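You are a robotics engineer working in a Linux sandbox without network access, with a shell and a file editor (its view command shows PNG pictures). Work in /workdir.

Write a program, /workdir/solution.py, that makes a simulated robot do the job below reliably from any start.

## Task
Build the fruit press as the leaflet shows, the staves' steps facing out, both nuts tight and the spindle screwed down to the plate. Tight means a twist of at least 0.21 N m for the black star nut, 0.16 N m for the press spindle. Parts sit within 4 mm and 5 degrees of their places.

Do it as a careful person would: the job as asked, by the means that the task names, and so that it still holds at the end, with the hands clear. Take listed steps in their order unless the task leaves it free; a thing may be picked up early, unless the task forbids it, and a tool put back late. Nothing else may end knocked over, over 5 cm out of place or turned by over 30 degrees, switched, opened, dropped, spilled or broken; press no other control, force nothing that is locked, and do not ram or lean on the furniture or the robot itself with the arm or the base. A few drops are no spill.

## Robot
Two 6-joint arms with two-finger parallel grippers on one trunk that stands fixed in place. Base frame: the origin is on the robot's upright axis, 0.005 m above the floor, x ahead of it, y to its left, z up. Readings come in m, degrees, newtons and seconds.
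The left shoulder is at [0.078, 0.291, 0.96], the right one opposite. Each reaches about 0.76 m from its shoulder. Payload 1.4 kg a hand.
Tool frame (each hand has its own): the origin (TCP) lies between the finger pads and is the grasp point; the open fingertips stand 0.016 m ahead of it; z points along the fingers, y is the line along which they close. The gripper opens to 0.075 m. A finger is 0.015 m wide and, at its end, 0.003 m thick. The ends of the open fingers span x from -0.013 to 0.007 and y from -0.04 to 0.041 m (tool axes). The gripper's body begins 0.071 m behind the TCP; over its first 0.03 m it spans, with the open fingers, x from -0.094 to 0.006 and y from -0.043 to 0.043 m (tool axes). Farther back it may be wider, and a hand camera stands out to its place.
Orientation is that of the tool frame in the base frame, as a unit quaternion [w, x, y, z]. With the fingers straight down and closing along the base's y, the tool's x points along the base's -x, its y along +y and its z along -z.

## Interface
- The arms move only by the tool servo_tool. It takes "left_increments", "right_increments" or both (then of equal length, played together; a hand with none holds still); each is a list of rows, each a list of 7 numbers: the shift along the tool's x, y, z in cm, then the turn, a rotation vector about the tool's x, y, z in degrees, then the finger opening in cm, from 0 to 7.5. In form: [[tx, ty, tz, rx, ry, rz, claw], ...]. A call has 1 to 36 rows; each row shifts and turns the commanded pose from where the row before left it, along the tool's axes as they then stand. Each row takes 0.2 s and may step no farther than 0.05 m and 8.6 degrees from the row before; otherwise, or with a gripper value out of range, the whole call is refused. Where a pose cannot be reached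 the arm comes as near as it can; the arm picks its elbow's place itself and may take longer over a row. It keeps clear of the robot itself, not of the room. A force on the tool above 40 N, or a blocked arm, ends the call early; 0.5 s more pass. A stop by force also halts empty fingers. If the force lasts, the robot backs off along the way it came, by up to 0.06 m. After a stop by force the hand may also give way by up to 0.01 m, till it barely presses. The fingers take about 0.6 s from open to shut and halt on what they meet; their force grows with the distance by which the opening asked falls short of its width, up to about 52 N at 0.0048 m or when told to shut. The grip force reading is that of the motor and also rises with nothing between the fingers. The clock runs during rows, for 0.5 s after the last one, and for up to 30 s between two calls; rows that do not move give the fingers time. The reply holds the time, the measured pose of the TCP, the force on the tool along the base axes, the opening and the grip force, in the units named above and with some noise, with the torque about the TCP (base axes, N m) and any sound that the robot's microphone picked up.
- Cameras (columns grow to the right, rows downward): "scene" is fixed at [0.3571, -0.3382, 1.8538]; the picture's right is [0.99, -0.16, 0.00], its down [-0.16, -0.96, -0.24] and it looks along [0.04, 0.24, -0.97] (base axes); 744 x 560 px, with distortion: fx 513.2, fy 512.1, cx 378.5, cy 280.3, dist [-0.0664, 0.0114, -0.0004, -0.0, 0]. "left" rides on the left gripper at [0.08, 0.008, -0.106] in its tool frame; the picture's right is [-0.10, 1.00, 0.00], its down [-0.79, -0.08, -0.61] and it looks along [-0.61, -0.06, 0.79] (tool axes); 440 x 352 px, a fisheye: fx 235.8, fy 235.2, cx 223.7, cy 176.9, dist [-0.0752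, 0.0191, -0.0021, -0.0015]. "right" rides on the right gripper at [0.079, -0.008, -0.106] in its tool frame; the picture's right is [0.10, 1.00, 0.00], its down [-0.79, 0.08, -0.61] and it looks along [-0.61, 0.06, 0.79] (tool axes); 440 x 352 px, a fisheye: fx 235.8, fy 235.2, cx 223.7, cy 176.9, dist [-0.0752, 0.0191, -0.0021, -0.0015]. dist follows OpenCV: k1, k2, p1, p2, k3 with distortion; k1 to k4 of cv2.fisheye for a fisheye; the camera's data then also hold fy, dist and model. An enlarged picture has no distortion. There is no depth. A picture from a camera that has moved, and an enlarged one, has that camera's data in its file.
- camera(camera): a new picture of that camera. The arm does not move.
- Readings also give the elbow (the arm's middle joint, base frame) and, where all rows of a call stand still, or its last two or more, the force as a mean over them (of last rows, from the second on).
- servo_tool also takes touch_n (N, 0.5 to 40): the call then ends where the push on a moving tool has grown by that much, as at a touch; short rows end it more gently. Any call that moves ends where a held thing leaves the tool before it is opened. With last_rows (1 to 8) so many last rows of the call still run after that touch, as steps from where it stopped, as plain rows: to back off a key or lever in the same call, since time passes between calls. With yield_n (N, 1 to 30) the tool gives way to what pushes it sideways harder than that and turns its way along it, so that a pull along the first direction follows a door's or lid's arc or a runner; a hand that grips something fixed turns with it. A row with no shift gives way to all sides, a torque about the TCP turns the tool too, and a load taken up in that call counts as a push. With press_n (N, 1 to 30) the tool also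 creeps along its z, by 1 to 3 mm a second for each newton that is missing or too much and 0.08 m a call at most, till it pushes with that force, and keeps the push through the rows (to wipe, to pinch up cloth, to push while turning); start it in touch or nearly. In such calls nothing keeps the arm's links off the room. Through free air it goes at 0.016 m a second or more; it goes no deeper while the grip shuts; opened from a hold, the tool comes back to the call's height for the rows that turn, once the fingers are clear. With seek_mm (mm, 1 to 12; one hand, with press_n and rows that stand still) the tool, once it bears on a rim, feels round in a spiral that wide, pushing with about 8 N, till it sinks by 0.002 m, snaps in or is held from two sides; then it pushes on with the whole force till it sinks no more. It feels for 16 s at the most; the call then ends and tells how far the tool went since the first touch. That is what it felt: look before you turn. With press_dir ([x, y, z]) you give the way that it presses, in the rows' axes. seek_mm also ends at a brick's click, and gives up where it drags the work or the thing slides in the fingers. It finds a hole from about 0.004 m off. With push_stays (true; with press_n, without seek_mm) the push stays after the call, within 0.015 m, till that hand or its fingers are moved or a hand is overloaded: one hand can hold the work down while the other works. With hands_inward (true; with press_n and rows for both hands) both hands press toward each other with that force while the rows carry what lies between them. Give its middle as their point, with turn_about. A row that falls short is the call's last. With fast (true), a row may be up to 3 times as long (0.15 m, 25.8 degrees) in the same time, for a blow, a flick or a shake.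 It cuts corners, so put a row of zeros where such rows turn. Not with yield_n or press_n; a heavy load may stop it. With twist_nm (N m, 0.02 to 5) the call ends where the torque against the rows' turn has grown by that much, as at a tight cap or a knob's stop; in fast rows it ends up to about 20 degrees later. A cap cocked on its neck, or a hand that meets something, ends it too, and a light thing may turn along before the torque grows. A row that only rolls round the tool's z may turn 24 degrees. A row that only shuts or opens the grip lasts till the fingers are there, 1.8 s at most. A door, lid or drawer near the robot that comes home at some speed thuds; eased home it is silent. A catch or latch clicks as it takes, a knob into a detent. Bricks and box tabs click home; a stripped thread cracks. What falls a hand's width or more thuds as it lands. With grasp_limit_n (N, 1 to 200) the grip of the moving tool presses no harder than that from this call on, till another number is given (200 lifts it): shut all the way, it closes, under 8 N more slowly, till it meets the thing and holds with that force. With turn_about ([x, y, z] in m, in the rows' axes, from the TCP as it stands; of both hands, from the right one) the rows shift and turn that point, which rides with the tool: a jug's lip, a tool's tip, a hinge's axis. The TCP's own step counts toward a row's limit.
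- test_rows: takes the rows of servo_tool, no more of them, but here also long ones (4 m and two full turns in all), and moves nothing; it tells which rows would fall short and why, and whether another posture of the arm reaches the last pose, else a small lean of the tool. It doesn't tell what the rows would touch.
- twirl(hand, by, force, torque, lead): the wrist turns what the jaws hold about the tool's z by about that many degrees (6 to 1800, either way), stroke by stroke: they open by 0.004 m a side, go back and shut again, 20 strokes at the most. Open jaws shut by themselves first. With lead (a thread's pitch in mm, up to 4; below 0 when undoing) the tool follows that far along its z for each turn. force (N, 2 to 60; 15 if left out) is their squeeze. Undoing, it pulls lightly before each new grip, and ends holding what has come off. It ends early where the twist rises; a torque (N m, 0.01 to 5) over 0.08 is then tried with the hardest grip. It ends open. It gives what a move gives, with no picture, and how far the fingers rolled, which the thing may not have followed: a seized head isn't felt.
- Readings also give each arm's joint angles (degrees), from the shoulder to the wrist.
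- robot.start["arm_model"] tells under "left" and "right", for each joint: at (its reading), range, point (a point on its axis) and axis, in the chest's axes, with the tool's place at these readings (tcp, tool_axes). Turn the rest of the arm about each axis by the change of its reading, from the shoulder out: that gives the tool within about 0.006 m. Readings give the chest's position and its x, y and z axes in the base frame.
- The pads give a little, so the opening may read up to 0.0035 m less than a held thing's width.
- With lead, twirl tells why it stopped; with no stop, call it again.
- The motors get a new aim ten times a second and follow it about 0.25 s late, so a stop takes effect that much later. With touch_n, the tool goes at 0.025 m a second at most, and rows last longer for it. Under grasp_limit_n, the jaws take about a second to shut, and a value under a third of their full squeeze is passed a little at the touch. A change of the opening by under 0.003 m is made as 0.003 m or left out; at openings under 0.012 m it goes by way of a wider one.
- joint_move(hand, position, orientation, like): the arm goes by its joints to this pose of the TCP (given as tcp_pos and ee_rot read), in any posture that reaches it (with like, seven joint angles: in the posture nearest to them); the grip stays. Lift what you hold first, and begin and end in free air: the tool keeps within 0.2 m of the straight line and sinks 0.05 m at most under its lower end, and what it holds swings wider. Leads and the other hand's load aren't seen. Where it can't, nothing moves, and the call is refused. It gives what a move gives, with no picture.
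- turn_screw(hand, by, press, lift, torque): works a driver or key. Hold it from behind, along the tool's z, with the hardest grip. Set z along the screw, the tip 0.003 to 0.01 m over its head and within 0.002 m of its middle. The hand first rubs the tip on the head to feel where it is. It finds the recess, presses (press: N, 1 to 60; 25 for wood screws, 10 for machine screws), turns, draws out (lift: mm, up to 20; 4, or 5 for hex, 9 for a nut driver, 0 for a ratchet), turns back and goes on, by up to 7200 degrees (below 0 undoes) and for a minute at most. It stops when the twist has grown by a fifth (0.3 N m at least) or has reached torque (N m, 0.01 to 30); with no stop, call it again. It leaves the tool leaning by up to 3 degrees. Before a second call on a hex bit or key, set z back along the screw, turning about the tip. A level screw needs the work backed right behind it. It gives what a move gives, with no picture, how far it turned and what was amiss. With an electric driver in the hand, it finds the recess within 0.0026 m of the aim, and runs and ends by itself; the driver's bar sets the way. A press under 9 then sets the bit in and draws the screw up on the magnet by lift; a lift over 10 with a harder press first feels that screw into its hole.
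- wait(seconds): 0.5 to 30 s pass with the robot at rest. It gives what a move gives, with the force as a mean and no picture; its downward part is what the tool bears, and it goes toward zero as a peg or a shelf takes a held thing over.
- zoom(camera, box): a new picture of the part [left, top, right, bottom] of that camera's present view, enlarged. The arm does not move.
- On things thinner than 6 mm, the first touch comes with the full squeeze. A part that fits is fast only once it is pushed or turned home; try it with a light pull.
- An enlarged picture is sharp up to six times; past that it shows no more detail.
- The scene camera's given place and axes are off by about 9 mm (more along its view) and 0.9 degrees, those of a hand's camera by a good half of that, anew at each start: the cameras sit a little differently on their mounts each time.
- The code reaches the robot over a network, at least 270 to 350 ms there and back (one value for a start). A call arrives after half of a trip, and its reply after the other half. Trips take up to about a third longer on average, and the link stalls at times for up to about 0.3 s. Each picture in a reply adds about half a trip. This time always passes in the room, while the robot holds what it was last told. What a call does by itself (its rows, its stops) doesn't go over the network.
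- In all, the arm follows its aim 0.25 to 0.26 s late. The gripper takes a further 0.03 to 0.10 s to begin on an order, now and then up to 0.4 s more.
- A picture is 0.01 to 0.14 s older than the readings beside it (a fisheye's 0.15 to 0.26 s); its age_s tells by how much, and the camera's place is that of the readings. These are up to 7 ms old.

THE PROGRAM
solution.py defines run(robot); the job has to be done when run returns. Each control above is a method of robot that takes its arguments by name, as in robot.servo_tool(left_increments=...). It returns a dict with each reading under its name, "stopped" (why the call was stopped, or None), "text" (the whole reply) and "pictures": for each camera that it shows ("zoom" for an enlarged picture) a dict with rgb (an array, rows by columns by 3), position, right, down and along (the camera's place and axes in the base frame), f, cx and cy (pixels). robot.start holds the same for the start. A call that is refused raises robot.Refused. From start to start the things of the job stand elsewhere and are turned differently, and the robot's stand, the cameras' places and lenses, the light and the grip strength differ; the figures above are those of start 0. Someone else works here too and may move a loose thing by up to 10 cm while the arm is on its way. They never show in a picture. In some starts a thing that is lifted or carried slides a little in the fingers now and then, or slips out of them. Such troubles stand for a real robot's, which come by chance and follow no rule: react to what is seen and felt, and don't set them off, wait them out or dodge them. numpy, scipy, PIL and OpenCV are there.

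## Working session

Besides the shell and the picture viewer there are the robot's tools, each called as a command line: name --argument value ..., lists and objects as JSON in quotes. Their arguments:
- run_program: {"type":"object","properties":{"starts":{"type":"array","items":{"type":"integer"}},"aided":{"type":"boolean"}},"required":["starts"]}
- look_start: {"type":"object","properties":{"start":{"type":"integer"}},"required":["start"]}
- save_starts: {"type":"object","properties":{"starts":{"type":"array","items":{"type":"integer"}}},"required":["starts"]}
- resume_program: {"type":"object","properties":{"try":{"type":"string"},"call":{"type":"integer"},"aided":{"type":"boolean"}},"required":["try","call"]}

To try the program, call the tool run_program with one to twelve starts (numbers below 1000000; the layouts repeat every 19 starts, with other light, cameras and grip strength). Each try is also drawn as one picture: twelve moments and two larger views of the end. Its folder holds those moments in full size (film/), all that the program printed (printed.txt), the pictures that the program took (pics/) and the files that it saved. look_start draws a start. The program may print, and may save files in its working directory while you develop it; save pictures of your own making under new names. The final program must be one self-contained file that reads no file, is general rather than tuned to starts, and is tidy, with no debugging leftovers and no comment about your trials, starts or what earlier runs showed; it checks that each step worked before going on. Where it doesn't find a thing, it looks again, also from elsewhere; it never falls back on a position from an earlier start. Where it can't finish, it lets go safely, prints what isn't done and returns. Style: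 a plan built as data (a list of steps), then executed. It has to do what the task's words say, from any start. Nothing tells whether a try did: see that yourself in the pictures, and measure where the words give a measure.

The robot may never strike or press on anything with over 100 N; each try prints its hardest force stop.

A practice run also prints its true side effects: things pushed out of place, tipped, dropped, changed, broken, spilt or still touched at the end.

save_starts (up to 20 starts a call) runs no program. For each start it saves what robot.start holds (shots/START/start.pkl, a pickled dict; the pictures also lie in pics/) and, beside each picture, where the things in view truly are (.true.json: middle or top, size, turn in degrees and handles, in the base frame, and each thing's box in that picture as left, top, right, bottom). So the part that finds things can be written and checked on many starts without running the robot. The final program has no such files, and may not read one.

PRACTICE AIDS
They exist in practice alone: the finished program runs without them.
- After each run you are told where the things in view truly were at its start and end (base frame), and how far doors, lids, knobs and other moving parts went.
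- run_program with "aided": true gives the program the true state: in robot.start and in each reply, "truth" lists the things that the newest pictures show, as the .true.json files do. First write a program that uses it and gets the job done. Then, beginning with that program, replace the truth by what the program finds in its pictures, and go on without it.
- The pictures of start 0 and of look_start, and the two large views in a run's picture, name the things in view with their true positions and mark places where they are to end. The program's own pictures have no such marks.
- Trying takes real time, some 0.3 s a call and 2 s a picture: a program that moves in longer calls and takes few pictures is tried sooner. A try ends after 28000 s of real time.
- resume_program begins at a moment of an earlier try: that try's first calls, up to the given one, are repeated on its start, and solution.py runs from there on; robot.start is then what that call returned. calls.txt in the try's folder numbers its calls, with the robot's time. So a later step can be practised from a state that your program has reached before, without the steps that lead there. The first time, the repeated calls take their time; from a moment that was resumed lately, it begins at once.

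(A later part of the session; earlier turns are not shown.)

```bash
cd /workdir && cat src/c_vision.py
```

```text
# ---------------------------------------------------------------- pictures and edge fitting

class Frame:
    """A pose that hangs on a parent frame (None: the robot's base frame); it may carry a mesh."""

    def __init__(self, local, parent=None, mesh=None):
        self.local, self.parent, self.mesh = local, parent, mesh

    @property
    def T(self):
        return self.local if self.parent is None else self.parent.T @ self.local

    def put(self, T, parent=None):
        self.parent, self.local = parent, T if parent is None else inv(parent.T) @ T

    def chain(self):
        return [self] + (self.parent.chain() if self.parent else [])


class Belief:
    """The joint covariance of the errors of some frames (shifts along and turns about their own axes)."""

    def __init__(self):
        self.slots, self.P = {}, np.zeros((0, 0))

    def loosen(self, frame, mm, degrees, axes=None, keep=1.0):
        """Add doubt about a frame, given in its own axes or in those of the pose `axes`."""
        if frame not in self.slots:
            self.slots[frame] = slice(len(self.P), len(self.P) + 6)
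            self.P = np.pad(self.P, (0, 6))
        slot = self.slots[frame]
        self.P[slot] *= keep
        self.P[:, slot] *= keep
        spread = np.r_[np.ones(3) * mm * MM, np.ones(3) * degrees * DEG]
        A = (np.eye(6) if axes is None else adjoint(inv(frame.T) @ axes)) * spread
        self.P[slot, slot] += A @ A.T
        return self

    def reset(self, frame, mm, degrees, axes=None):
        return self.loosen(frame, mm, degrees, axes, keep=0.0)

    def link(self, frame, other):
        """How the errors move `frame` against `other`, in the axes of `frame`."""
        A, back = np.zeros((6, len(self.P))), inv(frame.T)
        mine, theirs = set(frame.chain()), set(other.chain())
        for part in (mine ^ theirs) & self.slots.keys():
            A[:, self.slots[part]] = adjoint(back @ part.T) * (1 if part in mine else -1)
        return A

    def doubt(self, frame, other, point=(0, 0, 0)):
        """The deviation (m) of a point of `frame` against `other`."""
        A = (adjoint(inv(pose(point))) @ self.link(frame, other))[:3]
        return np.sqrt(np.trace(A @ self.P @ A.T))

    def move(self, step):
        for frame, slot in self.slots.items():
            if step[slot].any():
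                frame.local = frame.local @ pose(step[slot][:3], step[slot][3:])

    def draw(self, rng):
        spread, axes = np.linalg.eigh(self.P)
        return axes @ (np.sqrt(np.maximum(spread - 1e-12, 0)) * rng.normal(size=len(spread))) * (np.diag(self.P) > 0)

    def save(self):
        return self.P.copy(), [frame.local for frame in self.slots]

    def restore(self, saved):
        self.P = saved[0].copy()
        for frame, local in zip(self.slots, saved[1]):
            frame.local = local


def log_colours(rgb, gain=1, blur=0.7):
    """Brightness, red over green and green over blue, all as logarithms."""
    r, g, b = np.log(cv2.GaussianBlur(rgb * np.float32(gain), (0, 0), blur) / 150 + 0.08).transpose(2, 0, 1)
    return np.dstack([(r + g + b) / 3, r - g, g - b])


def white_balance(pixels):
    """The channel gains that bring the commonest green among the pixels, the table's, to its usual value."""
    pixels = pixels[::len(pixels) // 1500 + 1].astype(np.float32)
    r, g, b = np.log(pixels + 12).T
    green = (2 * g - r - b > 0.14) & (r < g + 0.02) & (r > g - 0.3) & (b < g + 0.02) & (g > 4.2)
    if green.sum() < 20:
        return None
    tone = np.c_[g / 0.3, (r - g) / 0.03, (g - b) / 0.04][green]
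    alike = np.abs(tone[:, None] - tone[::5]).max(2) < 1
    return np.float32([133, 152, 130]) / np.median(pixels[green][alike[:, alike.sum(0).argmax()]], 0)


def sample(image, uv):
    flat = uv.reshape(-1, 2).astype(np.float32)
    count = len(flat)
    flat = np.pad(flat, ((0, 256 - count % 256), (0, 0))).reshape(-1, 256, 2)
    out = cv2.remap(image, flat, None, cv2.INTER_LINEAR, borderMode=cv2.BORDER_REPLICATE)
    return out.reshape((-1,) + image.shape[2:])[:count].reshape(uv.shape[:-1] + image.shape[2:])


class View:
    """An enlarged (undistorted) picture and the frame of the camera that took it."""

    def __init__(self, picture, camera, gain):
        self.camera, self.rgb = camera, picture["rgb"]
        self.f, self.middle = picture["f"], np.array([picture["cx"], picture["cy"]]) - 0.5
        self.size = np.array(self.rgb.shape[1::-1])
        self.colour, self.blockers = log_colours(self.rgb, gain), []

    def pixels(self, local):
        return self.f * local[..., :2] / np.maximum(local[..., 2:], 1e-3) + self.middle

    def project(self, points):
        return self.pixels(apply(inv(self.camera.T), points))

    def inside(self, uv, border=0):
        return np.all((uv >= border) & (uv <= self.size - 1 - border), -1)

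    def rays(self, uv):
        return np.concatenate([(uv - self.middle) / self.f, np.ones(uv.shape[:-1] + (1,))], -1)

    def disc(self, body):
        """The direction to a body, the angle that it spans from there, and its depth."""
        centre = apply(inv(self.camera.T) @ body.T, body.mesh.centre)
        share = body.mesh.radius / norm(centre)
        return unit(centre), np.arcsin(share) if share < 1 else np.pi, centre[2]

    def shows(self, body):
        way, span, _ = self.disc(body)
        rays = unit(self.rays(self.size * np.array([(0.5, 0.5), (0, 0), (0, 1), (1, 0), (1, 1)])))
        return np.arccos(min(way @ rays[0], 1)) < span + np.arccos((rays @ rays[0]).min())

    def overlap(self, a, b):
        (way_a, span_a, _), (way_b, span_b, _) = self.disc(a), self.disc(b)
        return np.arccos(min(way_a @ way_b, 1)) < span_a + span_b

    def on_level(self, uv, height):
        T = self.camera.T
        d = self.rays(uv) @ T[:3, :3].T
        return T[:3, 3] + d * (height - T[2, 3]) / np.minimum(d[..., 2:], -1e-3)


class Rendering:
    """The bodies as a view should see them."""

    def __init__(self, view, bodies):
        self.view, self.placed = view, {}
        to_camera = inv(view.camera.T)
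        parts = [(np.zeros((0, 3, 3)), np.zeros((0, 3)), np.zeros(0, int), np.zeros(0, int))]
        for number, body in enumerate(bodies):
            mesh, T = body.mesh, to_camera @ body.T
            points, normals = apply(T, mesh.points), mesh.normals @ T[:3, :3].T
            corners = points[mesh.faces]
            front = (corners[:, 0] * normals).sum(1) < 0
            self.placed[body] = number, T, front
            shown = front & (corners[..., 2].max(1) > 0.002)
            parts.append((corners[shown], normals[shown], mesh.material[shown], np.full(shown.sum(), number)))
        corners, self.normals, self.material, self.owner = (np.concatenate(p) for p in zip(*parts))
        self.offset = (corners[:, 0] * self.normals).sum(1)
        grazed = self.offset > -0.45 * norm(corners[:, 0], axis=1)
        self.material = np.where(grazed & np.isin(self.material, (BLACK, GREY)), GLOSS, self.material)
        self.rims = np.cross(corners, np.roll(corners, -1, 1))
        uv, behind = view.pixels(corners), 1e6 * (corners[..., 2:].min(1) < 0.002)
        self.low, self.high = uv.min(1) - behind, uv.max(1) + behind
        self.material, self.owner = np.r_[self.material, UNKNOWN], np.r_[self.owner, -1]
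        self.normals, self.offset = np.vstack([self.normals, np.zeros(3)]), np.r_[self.offset, 1]

    def cast(self, uv):
        """The nearest triangle (-1 for none) and its depth under each pixel."""
        order = np.argsort(uv[:, 0])
        first = np.searchsorted(uv[order, 0], self.low[:, 0])
        count = np.searchsorted(uv[order, 0], self.high[:, 0]) - first
        t = np.repeat(np.arange(len(first)), count)
        p = order[np.arange(len(t)) + np.repeat(first - np.cumsum(count) + count, count)]
        near = (uv[p, 1] >= self.low[t, 1]) & (uv[p, 1] <= self.high[t, 1])
        t, p = t[near], p[near]
        rays = self.view.rays(uv)
        hit = (np.einsum("nij,nj->ni", self.rims[t], rays[p]) <= 0).all(1)
        t, p = t[hit], p[hit]
        z = self.offset[t] / np.minimum((rays[p] * self.normals[t]).sum(1), -1e-9)
        far_first = np.argsort(-z)
        face, depth = np.full(len(uv), -1), np.full(len(uv), np.inf)
        face[p[far_first]], depth[p[far_first]] = t[far_first], z[far_first]
        return face, depth

    def edges(self, body, most=350):
        """Visible edge points of a body: place and direction in its frame, and the material on each side."""
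        mesh, view = body.mesh, self.view
        number, T, front = self.placed[body]
        facing = front[mesh.sides].sum(1)
        ends = mesh.points[mesh.edges[(facing == 1) | (mesh.crease & (facing == 2))]]
        seen = apply(T, ends.reshape(-1, 3)).reshape(-1, 2, 3)
        length = np.minimum(norm(np.diff(view.pixels(seen), axis=1)[:, 0], axis=1), 600) * (seen[..., 2].min(1) > 0.01)
        total = np.r_[0, np.cumsum(length)]
        along = np.arange(1.5, total[-1], max(3.0, total[-1] / 6000))
        k = np.searchsorted(total, along) - 1
        way = ends[k, 1] - ends[k, 0]
        points = ends[k, 0] + way * ((along - total[k]) / length[k])[:, None]
        keep = np.flatnonzero(view.inside(view.pixels(apply(T, points)), 4))
        keep = keep[::len(keep) // (3 * most) + 1]
        points, way = points[keep], unit(way[keep])
        local, uv, across = edge_pixels(view, T, points, way)
        face, depth = self.cast(np.vstack([uv, uv - 1.6 * across, uv + 1.6 * across]))
        (_, a, b), (z, za, zb) = face.reshape(3, -1), np.minimum(depth, 9).reshape(3, -1)
        flat = (same_stuff(self.material[a], self.material[b]) & ((self.normals[a] * self.normals[b]).sum(1) > 0.93)
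                & (np.abs(za - zb) < 0.004))
        fold = ((self.normals[b] - self.normals[a])[:, :2] * across).sum(1)
        on_both = np.all([np.abs((local * self.normals[s]).sum(1) - self.offset[s]) < 0.001 for s in (a, b)], 0)
        hued = np.isin(self.material[[a, b]], (TABLE, WOOD, RED)).all(0) & (self.material[a] != self.material[b])
        groove = on_both & (fold < -0.3) & ~hued
        keep = np.flatnonzero((z > local[:, 2] - 0.0008) & ~flat & ~groove
                              & ((self.owner[a] == number) | (self.owner[b] == number)))
        keep = keep[np.linspace(0, len(keep) - 1, min(most, len(keep))).astype(int)]
        return points[keep], way[keep], self.material[a[keep]], self.material[b[keep]]


def edge_pixels(view, T, points, way):
    local = apply(T, points)
    uv = view.pixels(local)
    d = unit(view.pixels(local + 1e-4 * way @ T[:3, :3].T) - uv)
    return local, uv, np.c_[-d[:, 1], d[:, 0]]


# Ranges of the three log colours for each material, as seen next to the table's green.
LOOKS = np.array([
    [(-9, 9), (-9, 9), (-9, 9)],
    [(-1.0, 0.4), (-0.16, -0.085), (0.10, 0.20)],
    [(-1.5, 0.4), (0.10, 0.28), (0.17, 0.44)],
    [(-2.1, 0.1), (0.40, 1.50), (-0.07, 0.20)],
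    [(-2.8, -0.42), (-0.11, 0.06), (-0.09, 0.09)],
    [(-0.7, 0.7), (-0.16, 0.16), (-0.06, 0.19)],
    [(-0.85, 0.7), (-0.05, 0.05), (-0.04, 0.09)],
    [(-1.2, 0.5), (0.00, 0.25), (0.38, 1.50)],
    [(-2.2, -0.15), (-0.05, 0.04), (-0.18, 0.01)],
    [(-2.8, 0.7), (-0.11, 0.12), (-0.14, 0.14)],
], np.float32)
SOFTNESS = np.float32([0.2, 0.035, 0.05])


def same_stuff(a, b):
    return (a == b) | ((np.maximum(a, b) == GLOSS) & np.isin(np.minimum(a, b), (BLACK, GREY)))


def likeness(colour, material):
    """How much colours look like a material, from 0 to 1."""
    low, high = LOOKS[material, :, 0], LOOKS[material, :, 1]
    off = (np.maximum(low - colour, 0) + np.maximum(colour - high, 0)) / SOFTNESS
    return np.exp(-0.5 * (off * off).sum(-1))


class Edges:
    """A body's edge points in one view, and the picture's edges that each might be."""

    def __init__(self, rendering, body, reach, most):
        self.view, self.body = rendering.view, body
        self.points, self.way, a, b = rendering.edges(body, most)
        _, self.uv, self.across = edge_pixels(self.view, self.to_camera(), self.points, self.way)
        steps = np.arange(-reach - 3, reach + 4)
        line = sample(self.view.colour, self.uv[:, None] + steps[:, None] * self.across[:, None])
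        plain = same_stuff(a, b)
        dark = np.isin([a, b], (BLACK, GREY, GLOSS, STEEL, WHITE)).any(0)
        gain = np.where((plain | dark)[:, None], np.float32([1, 1.5, 1]), np.float32([0.25, 2, 1]))
        level = np.exp(line[..., :1])
        slope = np.dstack([(level[:, 4:-2] - level[:, 2:-4]) / level.mean(1, keepdims=True), line[:, 4:-2, 1:] - line[:, 2:-4, 1:]])
        strength = norm(slope * gain[:, None], axis=2)
        fits = []
        for side, own, other in ((line[:, :-6], a, b), (line[:, 6:], b, a)):
            unknown = (own == UNKNOWN)[:, None]
            like = likeness(side, np.where(own == UNKNOWN, other, own)[:, None])
            fits.append(np.where(unknown, 1 - 0.7 * like, 0.08 + 0.92 * like))
        left, mid, right = strength[:, :-2], strength[:, 1:-1], strength[:, 2:]
        score = (mid >= left) * (mid > right) * mid ** 2 / (mid ** 2 + np.where(plain, 0.1, 0.16)[:, None] ** 2)
        score = score * (fits[0] * fits[1])[:, 1:-1]
        place = steps[4:-4] + 0.5 * (right - left) / np.maximum(2 * mid - left - right, 1e-6)
        best = np.argsort(-score, 1)[:, :4]
        self.score, self.place = np.take_along_axis(score, best, 1), np.take_along_axis(place, best, 1)
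        self.worth = np.where(plain, 0.35, 1.0)

    def to_camera(self):
        return inv(self.view.camera.T) @ self.body.T

    def match(self, spread):
        """For each point: its place in the camera's frame, the pixels to go and how sure that is."""
        local = apply(self.to_camera(), self.points)
        gap = self.place - ((self.view.pixels(local) - self.uv) * self.across).sum(1)[:, None]
        weight = self.score * np.exp(-0.5 * np.minimum((gap / spread) ** 2, 60))
        total = weight.sum(1)
        return local, (weight * gap).sum(1) / (total + 1e-20), total / (total + 0.12)

    def agreement(self, spread):
        return (self.match(spread)[2] * self.worth).sum(), self.worth.sum()

    def jacobian(self, local):
        """Pixels that each point moves across its edge for a small move of the body."""
        push = np.c_[self.across, -(self.across * local[:, :2]).sum(1) / local[:, 2]] * self.view.f / local[:, 2:]
        push = push @ self.to_camera()[:3, :3]
        return np.c_[push, np.cross(self.points, push)]


Fit = namedtuple("Fit", "quality count")
GOOD_FIT, POOR_FIT = 0.62, 0.42


def fit(belief, views, bodies, scenery=(), reach=0.006, most=300, guess=0.0):
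    """Update the belief till the bodies' edges, which may be `reach` off, lie on those of the pictures.

    Gives for each body the share of its visible edges that were found, and how many are visible.
    """
    moved, found = np.zeros(len(belief.P)) + guess, []
    belief.move(moved)
    for width in [reach / 2.2 ** k for k in range(8) if reach / 2.2 ** k > 0.0012] + [0.0005]:
        found = []
        for view in views:
            shown = [body for body in bodies if view.shows(body)]
            everything = dict.fromkeys([*bodies, *scenery, *view.blockers])
            rendering = shown and Rendering(view, [b for b in everything if any(view.overlap(b, s) for s in shown)])
            for body in shown:
                scale = view.f / max(view.disc(body)[2], 0.08)
                pixels = float(np.clip(width * scale, 2, 45))
                edges = Edges(rendering, body, int(1.3 * pixels) + 3, most if width < 0.003 else most // 2)
                if len(edges.points) > 5:
                    found.append((edges, pixels, 0.0003 * scale))
        if not found:
            break
        A = np.vstack([belief.link(edges.body, edges.view.camera) for edges, _, _ in found])
        PA = belief.P @ A.T
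        S, H, g = A @ PA, np.zeros((len(A), len(A))), np.zeros(len(A))
        for shrink in (0.7, 0.6, 0.5, 0.45, 0.4):
            for k, (edges, pixels, rough) in zip(range(0, len(A), 6), found):
                spread = max(pixels * shrink, 0.9)
                local, gap, sure = edges.match(spread)
                J = edges.jacobian(local)
                weight = sure * edges.worth / ((spread ** 2 + rough ** 2) * (2 + len(gap) / 40))
                H[k:k + 6, k:k + 6], g[k:k + 6] = J.T @ (J * weight[:, None]), J.T @ (weight * gap)
            gain = PA @ inv(np.eye(len(A)) + H @ S)
            step = gain @ (g + H @ A @ moved) - moved
            belief.move(step)
            moved += step
    else:
        P = belief.P - gain @ H @ PA.T
        belief.P = (P + P.T) / 2
    DEBUG_FIT(views, found)  # DEV
    sums = {b: np.sum([e.agreement(max(1.5, r)) for e, _, r in found if e.body is b] + [(0, 1e-9)], 0) for b in bodies}
    return {body: Fit(hits / count, count) for body, (hits, count) in sums.items()}


def best_fit(belief, views, bodies, scenery, reach, tries):
    """Fit from several first guesses till one agrees well; the belief stays as it was if none does."""
    rng, before = np.random.default_rng(0), belief.save()
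    best = 0.0, before
    for attempt in range(tries):
        result = fit(belief, views, bodies, scenery, reach, guess=belief.draw(rng) if attempt else 0.0)
        quality = min((f.quality for f in result.values() if f.count > 15), default=0.0)
        LOG("   fit", len(views), *[(round(f.quality, 2).item(), int(f.count)) for f in result.values()])  # DEV
        if quality > best[0]:
            best = quality, belief.save()
        belief.restore(before)
        if best[0] > GOOD_FIT - 0.02 * attempt:
            break
    if best[0] > POOR_FIT:
        belief.restore(best[1])
    return best[0]


class Eye:
    """One of the robot's cameras."""

    def __init__(self, robot, name, frame):
        picture = robot.start["pictures"][name]
        self.robot, self.name, self.frame = robot, name, frame
        self.size = np.array(picture["rgb"].shape[1::-1])
        self.focal = np.array([picture["f"], picture.get("fy", picture["f"])])
        self.middle = np.array([picture["cx"], picture["cy"]])
        self.fisheye, self.bend = picture.get("model") == "fisheye", picture.get("dist", (0, 0))[:2]
        w, h = self.size // 6
        gain = white_balance(cv2.blur(picture["rgb"], (4, 4))[h:-h, w:-w].reshape(-1, 3))
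        self.gain = np.ones(3) if gain is None else gain

    def pixels(self, local):
        off = norm(local[..., :2], axis=-1, keepdims=True) + 1e-9
        angle = np.minimum(np.arctan2(off, local[..., 2:]), 1.4 if self.fisheye else 1.0)
        r = angle if self.fisheye else np.tan(angle)
        return local[..., :2] / off * r * (1 + self.bend[0] * r ** 2 + self.bend[1] * r ** 4) * self.focal + self.middle

    def faces(self, point):
        """Whether a point is well in a hand camera's picture, and not behind the fingers."""
        u, v = self.pixels(apply(inv(self.frame.T), point)) / self.size
        return 0.2 < u < 0.8 and 0.14 < v < 0.47

    def zoom(self, low, high):
        box = [int(v) for v in (*low, *high)]
        return View(self.robot.zoom(camera=self.name, box=box)["pictures"]["zoom"], self.frame, self.gain)

    def tiles(self, points):
        """Enlarged views that together show the points, as far as they are in sight."""
        uv = self.pixels(apply(inv(self.frame.T), points))
        limit = self.size * (1, 0.6 if self.fisheye else 1)
        uv = uv[np.all((uv > 0) & (uv < limit), 1)]
        if len(uv) < 10:
            return []
        low, span = uv.min(0), np.maximum(np.ptp(uv, axis=0), 40)
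        count = np.ceil(span / 230)
        return [self.zoom(np.maximum(low + span * k / count - 22, 0), np.minimum(low + span * (k + 1) / count + 22, self.size))
                for k in grid(*map(np.arange, count))]

    def at(self, points, margin=0.01):
        """An enlarged view of the points, or None if they are out of sight."""
        local = apply(inv(self.frame.T), points)
        uv = self.pixels(local)
        uv = uv[np.all((uv > 0) & (uv < self.size), 1)]
        if len(uv) < 0.25 * len(local):
            return None
        half = np.ptp(uv, axis=0) / 2 + margin * self.focal / norm(local.mean(0))
        half = np.maximum(half, max(self.size[0] / 12, 0.7 * half.max()))
        centre = (uv.min(0) + uv.max(0)) / 2
        return self.zoom(np.maximum(centre - half, 0), np.minimum(centre + half, self.size))


def camera_pose(picture):
    u, _, v = np.linalg.svd(np.array([picture["right"], picture["down"], picture["along"]]).T)
    return pose(picture["position"], u @ v)
```

```bash
cd /workdir && ls runs | tail -12; ls runs/025*; cat runs/024*/solution.py; echo ------; cat runs/025*/solution.py; ls runs/022_start0/ck 2>/dev/null || ls runs/*022*/ck; cat dev/ed.py dev/off.py
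```

```text
019_start9
020_start14
020_start3
021_start14
022_start0
022_start14
022_start3
022_start9
023_start0
024_start0
025_start0
026_start9
calls.txt
ck
film
film.png
log.txt
o
pics
printed.txt
solution.py
src
import sys;sys.path.append('/workdir/dev')
import harness as H, traceback, numpy as np, glob
def run(robot):
    P,r=H.begin(robot); globals().update({k:v for k,v in P.__dict__.items() if k not in('run',) and not k.startswith('__')})
    w,_=H.resume(glob.glob('/workdir/runs/022_start0/ck/*step12.pkl')[0])
    try:
        over=.036*Z
        s=Screwing(w,*fetch(w,NUT,np.vstack([turned(24,x,0,194) for x in(-102,102)]),[over]),over); a=s.arm; th=s.thing
        s.line_up(.011,.7,1.5); LOG('q',a.q/DEG); H.checkpoint(w,'over',s)
        s.dip(.008); s.look(.004)
        yaws=-np.arange(0,95,5)*DEG
        c=s.usable(a,holding(a,s.upright(s.off()[2],yaws))); LOG(c)
        ang=yaws[max(np.cumprod(c<3).sum()-1,1)]
        LOG('first',ang/DEG,s.stroke(ang,.002,press=2)); s.look(.004)
        th.put(s.upright(s.off()[2],s.off()[5]),w.base); a.held=None; a.grip(.044); w.belief.reset(th,1,(2,2,3)); s.look(.004)
        H.checkpoint(w,'on',s)
        c,arm,grasp,(lo,hi)=s.best_swing(); LOG('swing',c,arm.hand,lo/DEG,hi/DEG,np.degrees(np.arccos(-grasp[2,2])))
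        a.glide(shifted(a.tool.T,.025*Z)); s.arm=a=arm; a.grip(.044)
        yaw=hi+wrap(s.off()[5]-hi+15*DEG,45*DEG)-15*DEG
        w.move(a,a.solve(s.upright(s.off()[2]+.02,yaw)@grasp)); a.glide(s.upright(s.off()[2],yaw)@grasp)
        for k in range(8):
            z=s.off()[2]
            a.settle(s.upright(z,yaw)@grasp,tolerance(2,(2,2,6)))
            a.grip(0,25); w0=a.width
            t=s.stroke(lo-yaw,.002,press=2 if k<2 else 0); LOG('stroke',k,(lo-yaw)/DEG,'torque',t,'width',w0*1e3,a.width*1e3,H.S['reply'][a.hand+'_torque'])
            a.grip(.044); th.put(s.upright(z,lo),w.base); w.belief.reset(th,(.3,.3,1),(.5,.5,3))
            yaw=hi; s.stroke(hi-lo,0,7*DEG); s.look(.003)
        H.checkpoint(w,'eight',(s,grasp,lo,hi))
    except Exception as e:
        H.LOG(traceback.format_exc()); H.checkpoint(w,'crash'); print('CRASH',repr(e))
------
import sys;sys.path.append('/workdir/dev')
import harness as H, traceback, numpy as np, glob
def run(robot):
    P,r=H.begin(robot); globals().update({k:v for k,v in P.__dict__.items() if k not in('run',) and not k.startswith('__')})
    w,_=H.resume(glob.glob('/workdir/runs/022_start0/ck/*step12.pkl')[0])
    try:
        over=.036*Z
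        s=Screwing(w,*fetch(w,NUT,np.vstack([turned(24,x,0,194) for x in(-102,102)]),[over]),over); a=s.arm; th=s.thing
        s.line_up(.011,.7,1.5); LOG('q',a.q/DEG); H.checkpoint(w,'over',s)
        s.dip(.008); s.look(.004)
        yaws=-np.arange(0,95,5)*DEG
        c=s.usable(a,holding(a,s.upright(s.off()[2],yaws))); LOG(c)
        ang=yaws[max(np.cumprod(c<3).sum()-1,1)]
        LOG('first',ang/DEG,s.stroke(ang,.002,press=2)); s.look(.004)
        th.put(s.upright(s.off()[2],s.off()[5]),w.base); a.held=None; a.grip(.044); w.belief.reset(th,1,(2,2,3)); s.look(.004)
        H.checkpoint(w,'on',s)
        c,arm,grasp,(lo,hi)=s.best_swing(); LOG('swing',c,arm.hand,lo/DEG,hi/DEG,np.degrees(np.arccos(-grasp[2,2])))
        a.glide(shifted(a.tool.T,.025*Z)); s.arm=a=arm; a.grip(.044)
        yaw=hi+wrap(s.off()[5]-hi+15*DEG,45*DEG)-15*DEG
        w.move(a,a.solve(s.upright(s.off()[2]+.02,yaw)@grasp)); a.glide(s.upright(s.off()[2],yaw)@grasp)
        def back(look=True):
            a.grip(.044); th.put(s.upright(z,lo),w.base); w.belief.reset(th,(.2,.2,1),(.3,.3,3))
            now=bearing((inv(s.upright(0,0))@a.tool.T@inv(grasp))[:3,0])
            s.stroke(wrap(hi-now),0,7*DEG)
            if look: s.look(.003)
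        z=s.off()[2]
        for k in range(30):
            a.settle(s.upright(z,yaw)@grasp,tolerance(4,(3,3,6))); a.regain()
            a.grip(0,15); w0=a.width
            try: t=s.stroke(lo-yaw,.00125,twist_nm=.25)
            except Stopped as e: t=None
            LOG('stroke',k,(lo-yaw)/DEG,'torque',t,'width',w0*1e3,a.width*1e3,H.S['reply'][a.hand+'_torque'])
            z-=.00031; lk=k%6==0 or z<.001 or t is None; back(lk); yaw=hi
            if lk: z=s.off()[2]; yaw=hi+wrap(s.off()[5]-hi+20*DEG,45*DEG)-20*DEG
            if z<.0003: break
        H.checkpoint(w,'near',(s,grasp,lo,hi))
        for F in (8,8,8,8,15,25,52,52):
            yaw=hi+wrap(s.off()[5]-hi+20*DEG,45*DEG)-20*DEG
            a.glide(s.upright(0,yaw)@grasp); a.settle(s.upright(0,yaw)@grasp,tolerance(2,(2,2,4))); a.regain()
            a.grip(0,F); axis=s.upright(0,0); T0=a.tool.T
            path=a.toward(axis@yawed(-np.arange(0,41)*DEG)@inv(axis)@T0); way=np.clip(np.gradient(path,axis=0)/(.04*DEG),-1,1)
            aims=path+way*np.where(way>0,*a.lag); o=[]
            for i in range(1,41,5):
                a.send(aims[i:i+5]); rd=H.S['reply']
                o.append('%.1f/%.2f/%.1f'%(i+4+rotvec((a.tool.T@inv(T0))[:3,:3])[2]/DEG,rd[a.hand+'_torque'][2],a.width*1e3))
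            print('F',F,*o); a.relax(); a.grip(.044); y0=s.off()[5]; best=[]
            for d in (0,15,30):
                th.put(s.upright(s.off()[2],y0-d*DEG),w.base); w.belief.reset(th,(.2,.2,.5),(.3,.3,8)); best.append((w.look([a.eye],[th,w.base],.003),s.off()[5]))
            th.put(s.upright(s.off()[2],max(best)[1]),w.base); w.belief.loosen(w.base,(2,2,0),(0,0,2)); s.look(.004); print('  turned',(y0-s.off()[5])/DEG%45,'z',s.off()[2]*1e3)
    except Exception as e:
        H.LOG(traceback.format_exc()); H.checkpoint(w,'crash'); print('CRASH',repr(e))
0092_134.7_survey.pkl
0127_212.4_step0.pkl
0173_289.9_step1.pkl
0212_355.0_step2.pkl
0266_444.2_step3.pkl
0310_505.5_step4.pkl
0351_576.4_step5.pkl
0388_627.8_step6.pkl
0427_690.7_step7.pkl
0476_772.1_step8.pkl
0565_908.3_step9.pkl
0630_1004.6_step10.pkl
0679_1071.6_step11.pkl
0734_1142.4_step12.pkl
def sub(f,a,b):
    f='/workdir/src/'+f if '/' not in f else f
    s=open(f).read(); assert s.count(a)==1,(f,a,s.count(a)); open(f,'w').write(s.replace(a,b))
"""an ideal world for trying plans without the simulator"""
import sys;sys.path.append('/workdir/dev')
import harness as H, pickle, json, numpy as np, time
P=H.build(); globals().update({k:v for k,v in P.__dict__.items() if not k.startswith('__')})
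def truth(s):
    T={}
    for c in ('scene','left','right'):
        for t in json.load(open(f'/workdir/shots/{s}/pics/000_{c}.true.json'))['things']: T[(t['name'],tuple(t['centre']))]=t
    return list(T.values())
class R0:
    Refused=KeyError
    def __init__(s,n): s.start=pickle.load(open(f'/workdir/shots/{n}/start.pkl','rb'))
def world(s):
    w=World(R0(s));b=[t for t in truth(s) if 'base' in t['name']][0]
    w.level.local=yawed(b['yaw']*DEG,[*b['centre'][:2],b['foot_top_z'][0]])@pose([0,.03,0]);w.base=Thing(BASE,w.level.T,w.level)
    w.table=Thing(BENCH,pose([.66,0,w.level.T[2,3]]),w.level);w.things+=[w.base,w.table];return w
```

```bash
cd /workdir && grep "stroke\|!!\|swing\|first" runs/025_start0/log.txt | cut -c1-150 | tail -32; cat runs/025_start0/printed.txt | cut -c1-200; grep CHECKPOINT runs/022_start14/log.txt | tail -3; nproc; free -g
```

```text
[774 1204] first -25.0 -3.722
[781 1207] swing 1.316 right 15.0 105.0 54.0
[789 1235] stroke 0 -95.201 torque -0.533 width 27.2 27.2 [0.0, -0.06, 0.05]
[798 1256] stroke 1 -90.318 torque -0.847 width 27.2 27.2 [0.01, 0.0, 0.04]
[804 1278] stroke 2 -90.0 torque -1.387 width 27.2 27.2 [0.13, 0.1, 0.0]
[810 1298] stroke 3 -90.0 torque -0.288 width 27.2 27.2 [-0.11, 0.08, 0.0]
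[816 1320] stroke 4 -90.0 torque -2.248 width 27.2 27.2 [0.01, -0.02, 0.05]
[822 1340] stroke 5 -90.0 torque -1.442 width 27.2 27.2 [-0.02, -0.14, -0.1]
[829 1362] stroke 6 -90.0 torque -1.149 width 27.2 27.2 [0.02, -0.08, 0.06]
[838 1384] stroke 7 -90.745 torque -2.473 width 27.6 27.6 [0.06, -0.02, -0.02]
[844 1405] stroke 8 -90.0 torque -0.735 width 27.2 27.2 [0.01, 0.03, 0.0]
[850 1426] stroke 9 -90.0 torque -0.881 width 27.2 27.2 [-0.1, -0.03, -0.07]
[856 1448] stroke 10 -90.0 torque 0.668 width 27.2 27.2 [0.03, -0.04, 0.11]
[862 1468] stroke 11 -90.0 torque -1.403 width 27.2 27.2 [-0.04, 0.08, 0.04]
[867 1486] stroke 12 -90.0 torque -1.906 width 27.2 27.2 [0.0, -0.04, 0.06]
[876 1509] stroke 13 -90.48 torque -1.633 width 27.2 27.2 [0.04, 0.11, 0.04]
[882 1530] stroke 14 -90.0 torque -1.409 width 27.2 27.2 [-0.05, -0.08, 0.01]
[888 1551] stroke 15 -90.0 torque -3.567 width 27.2 27.2 [0.15, 0.07, -0.02]
[894 1572] stroke 16 -90.0 torque -1.636 width 27.2 27.2 [-0.09, -0.05, -0.05]
[900 1591] stroke 17 -90.0 torque -0.167 width 27.2 27.2 [0.09, 0.07, 0.06]
[905 1611] stroke 18 -90.0 torque -2.942 width 27.2 27.2 [0.1, 0.05, 0.01]
[914 1634] stroke 19 -90.038 torque -0.018 width 27.2 27.2 [0.06, 0.07, 0.06]
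[920 1654] stroke 20 -90.0 torque -2.984 width 27.2 27.2 [0.12, 0.06, 0.04]
[928 1673] stroke 21 -90.183 torque -0.169 width 27.2 27.2 [0.08, 0.15, 0.08]
[937 1696] stroke 22 -90.536 torque -2.449 width 27.2 27.2 [0.06, 0.05, 0.01]
F 8 0.7/0.18/27.6 0.6/0.15/27.6 0.5/0.13/27.6 0.6/0.10/27.6 0.8/0.18/27.6 0.8/0.18/27.6 0.3/0.18/27.6 0.3/0.14/27.6
  turned 39.43683818112416 z 0.3663548591352761
F 8 0.4/0.19/27.2 0.7/0.16/27.2 0.7/0.19/27.2 0.9/0.29/27.2 1.1/0.36/27.2 1.4/0.43/27.6 1.5/0.40/27.6 1.7/0.37/28.4
  turned 30.751725887468897 z 0.4294659971890713
F 8 1.0/0.36/28.0 1.0/0.38/28.4 1.3/0.41/28.8 1.5/0.42/29.2 1.4/0.38/29.2 1.2/0.33/29.2 1.2/0.27/28.8 0.7/0.20/28.4
  turned 1.6403563292380328 z 0.4164035544751421
F 8 1.3/0.46/27.6 0.9/0.39/28.4 1.0/0.38/28.8 1.2/0.40/29.2 1.4/0.34/29.2 1.0/0.29/29.2 0.8/0.21/28.8 0.6/0.15/28.4
  turned 1.2330363266755926 z 0.4845663705003167
F 15 2.1/0.59/27.6 2.1/0.52/28.0 1.5/0.53/28.8 1.6/0.47/28.8 2.0/0.46/29.2 1.7/0.42/29.2 1.3/0.29/28.8 1.0/0.20/28.4
  turned 3.0800849741489142 z 0.3239496025582156
F 25 1.9/0.70/27.2 2.8/0.79/27.2 3.1/0.87/27.2 3.2/0.86/27.6 2.9/0.85/28.4 2.5/0.71/28.8 2.6/0.74/29.2 2.2/0.64/29.2
  turned 12.978472010720704 z 0.3484252420329348
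F 52 2.3/1.01/26.8 2.9/1.13/26.8 3.7/1.23/26.8 4.2/1.36/27.2 4.6/1.54/27.2 5.1/1.63/27.2 5.4/1.68/27.6 5.6/1.68/28.0
  turned 27.487842426741985 z 0.2618207395470584
F 52 4.4/1.52/27.2 5.9/1.70/27.6 5.9/1.68/28.0 5.5/1.59/28.8 5.1/1.48/28.8 4.8/1.34/29.2 4.3/1.24/28.8 3.9/1.08/28.8
  turned 5.243219300522321 z 0.3815728348900427
[769 1323] CHECKPOINT step10 real 1294 cpu 59
[821 1400] CHECKPOINT step11 real 1399 cpu 63
[1011 1661] CHECKPOINT step12 real 1796 cpu 73
2
               total        used        free      shared  buff/cache   available
Mem:               3           0           3           0           0           3
Swap:              0           0           0
```

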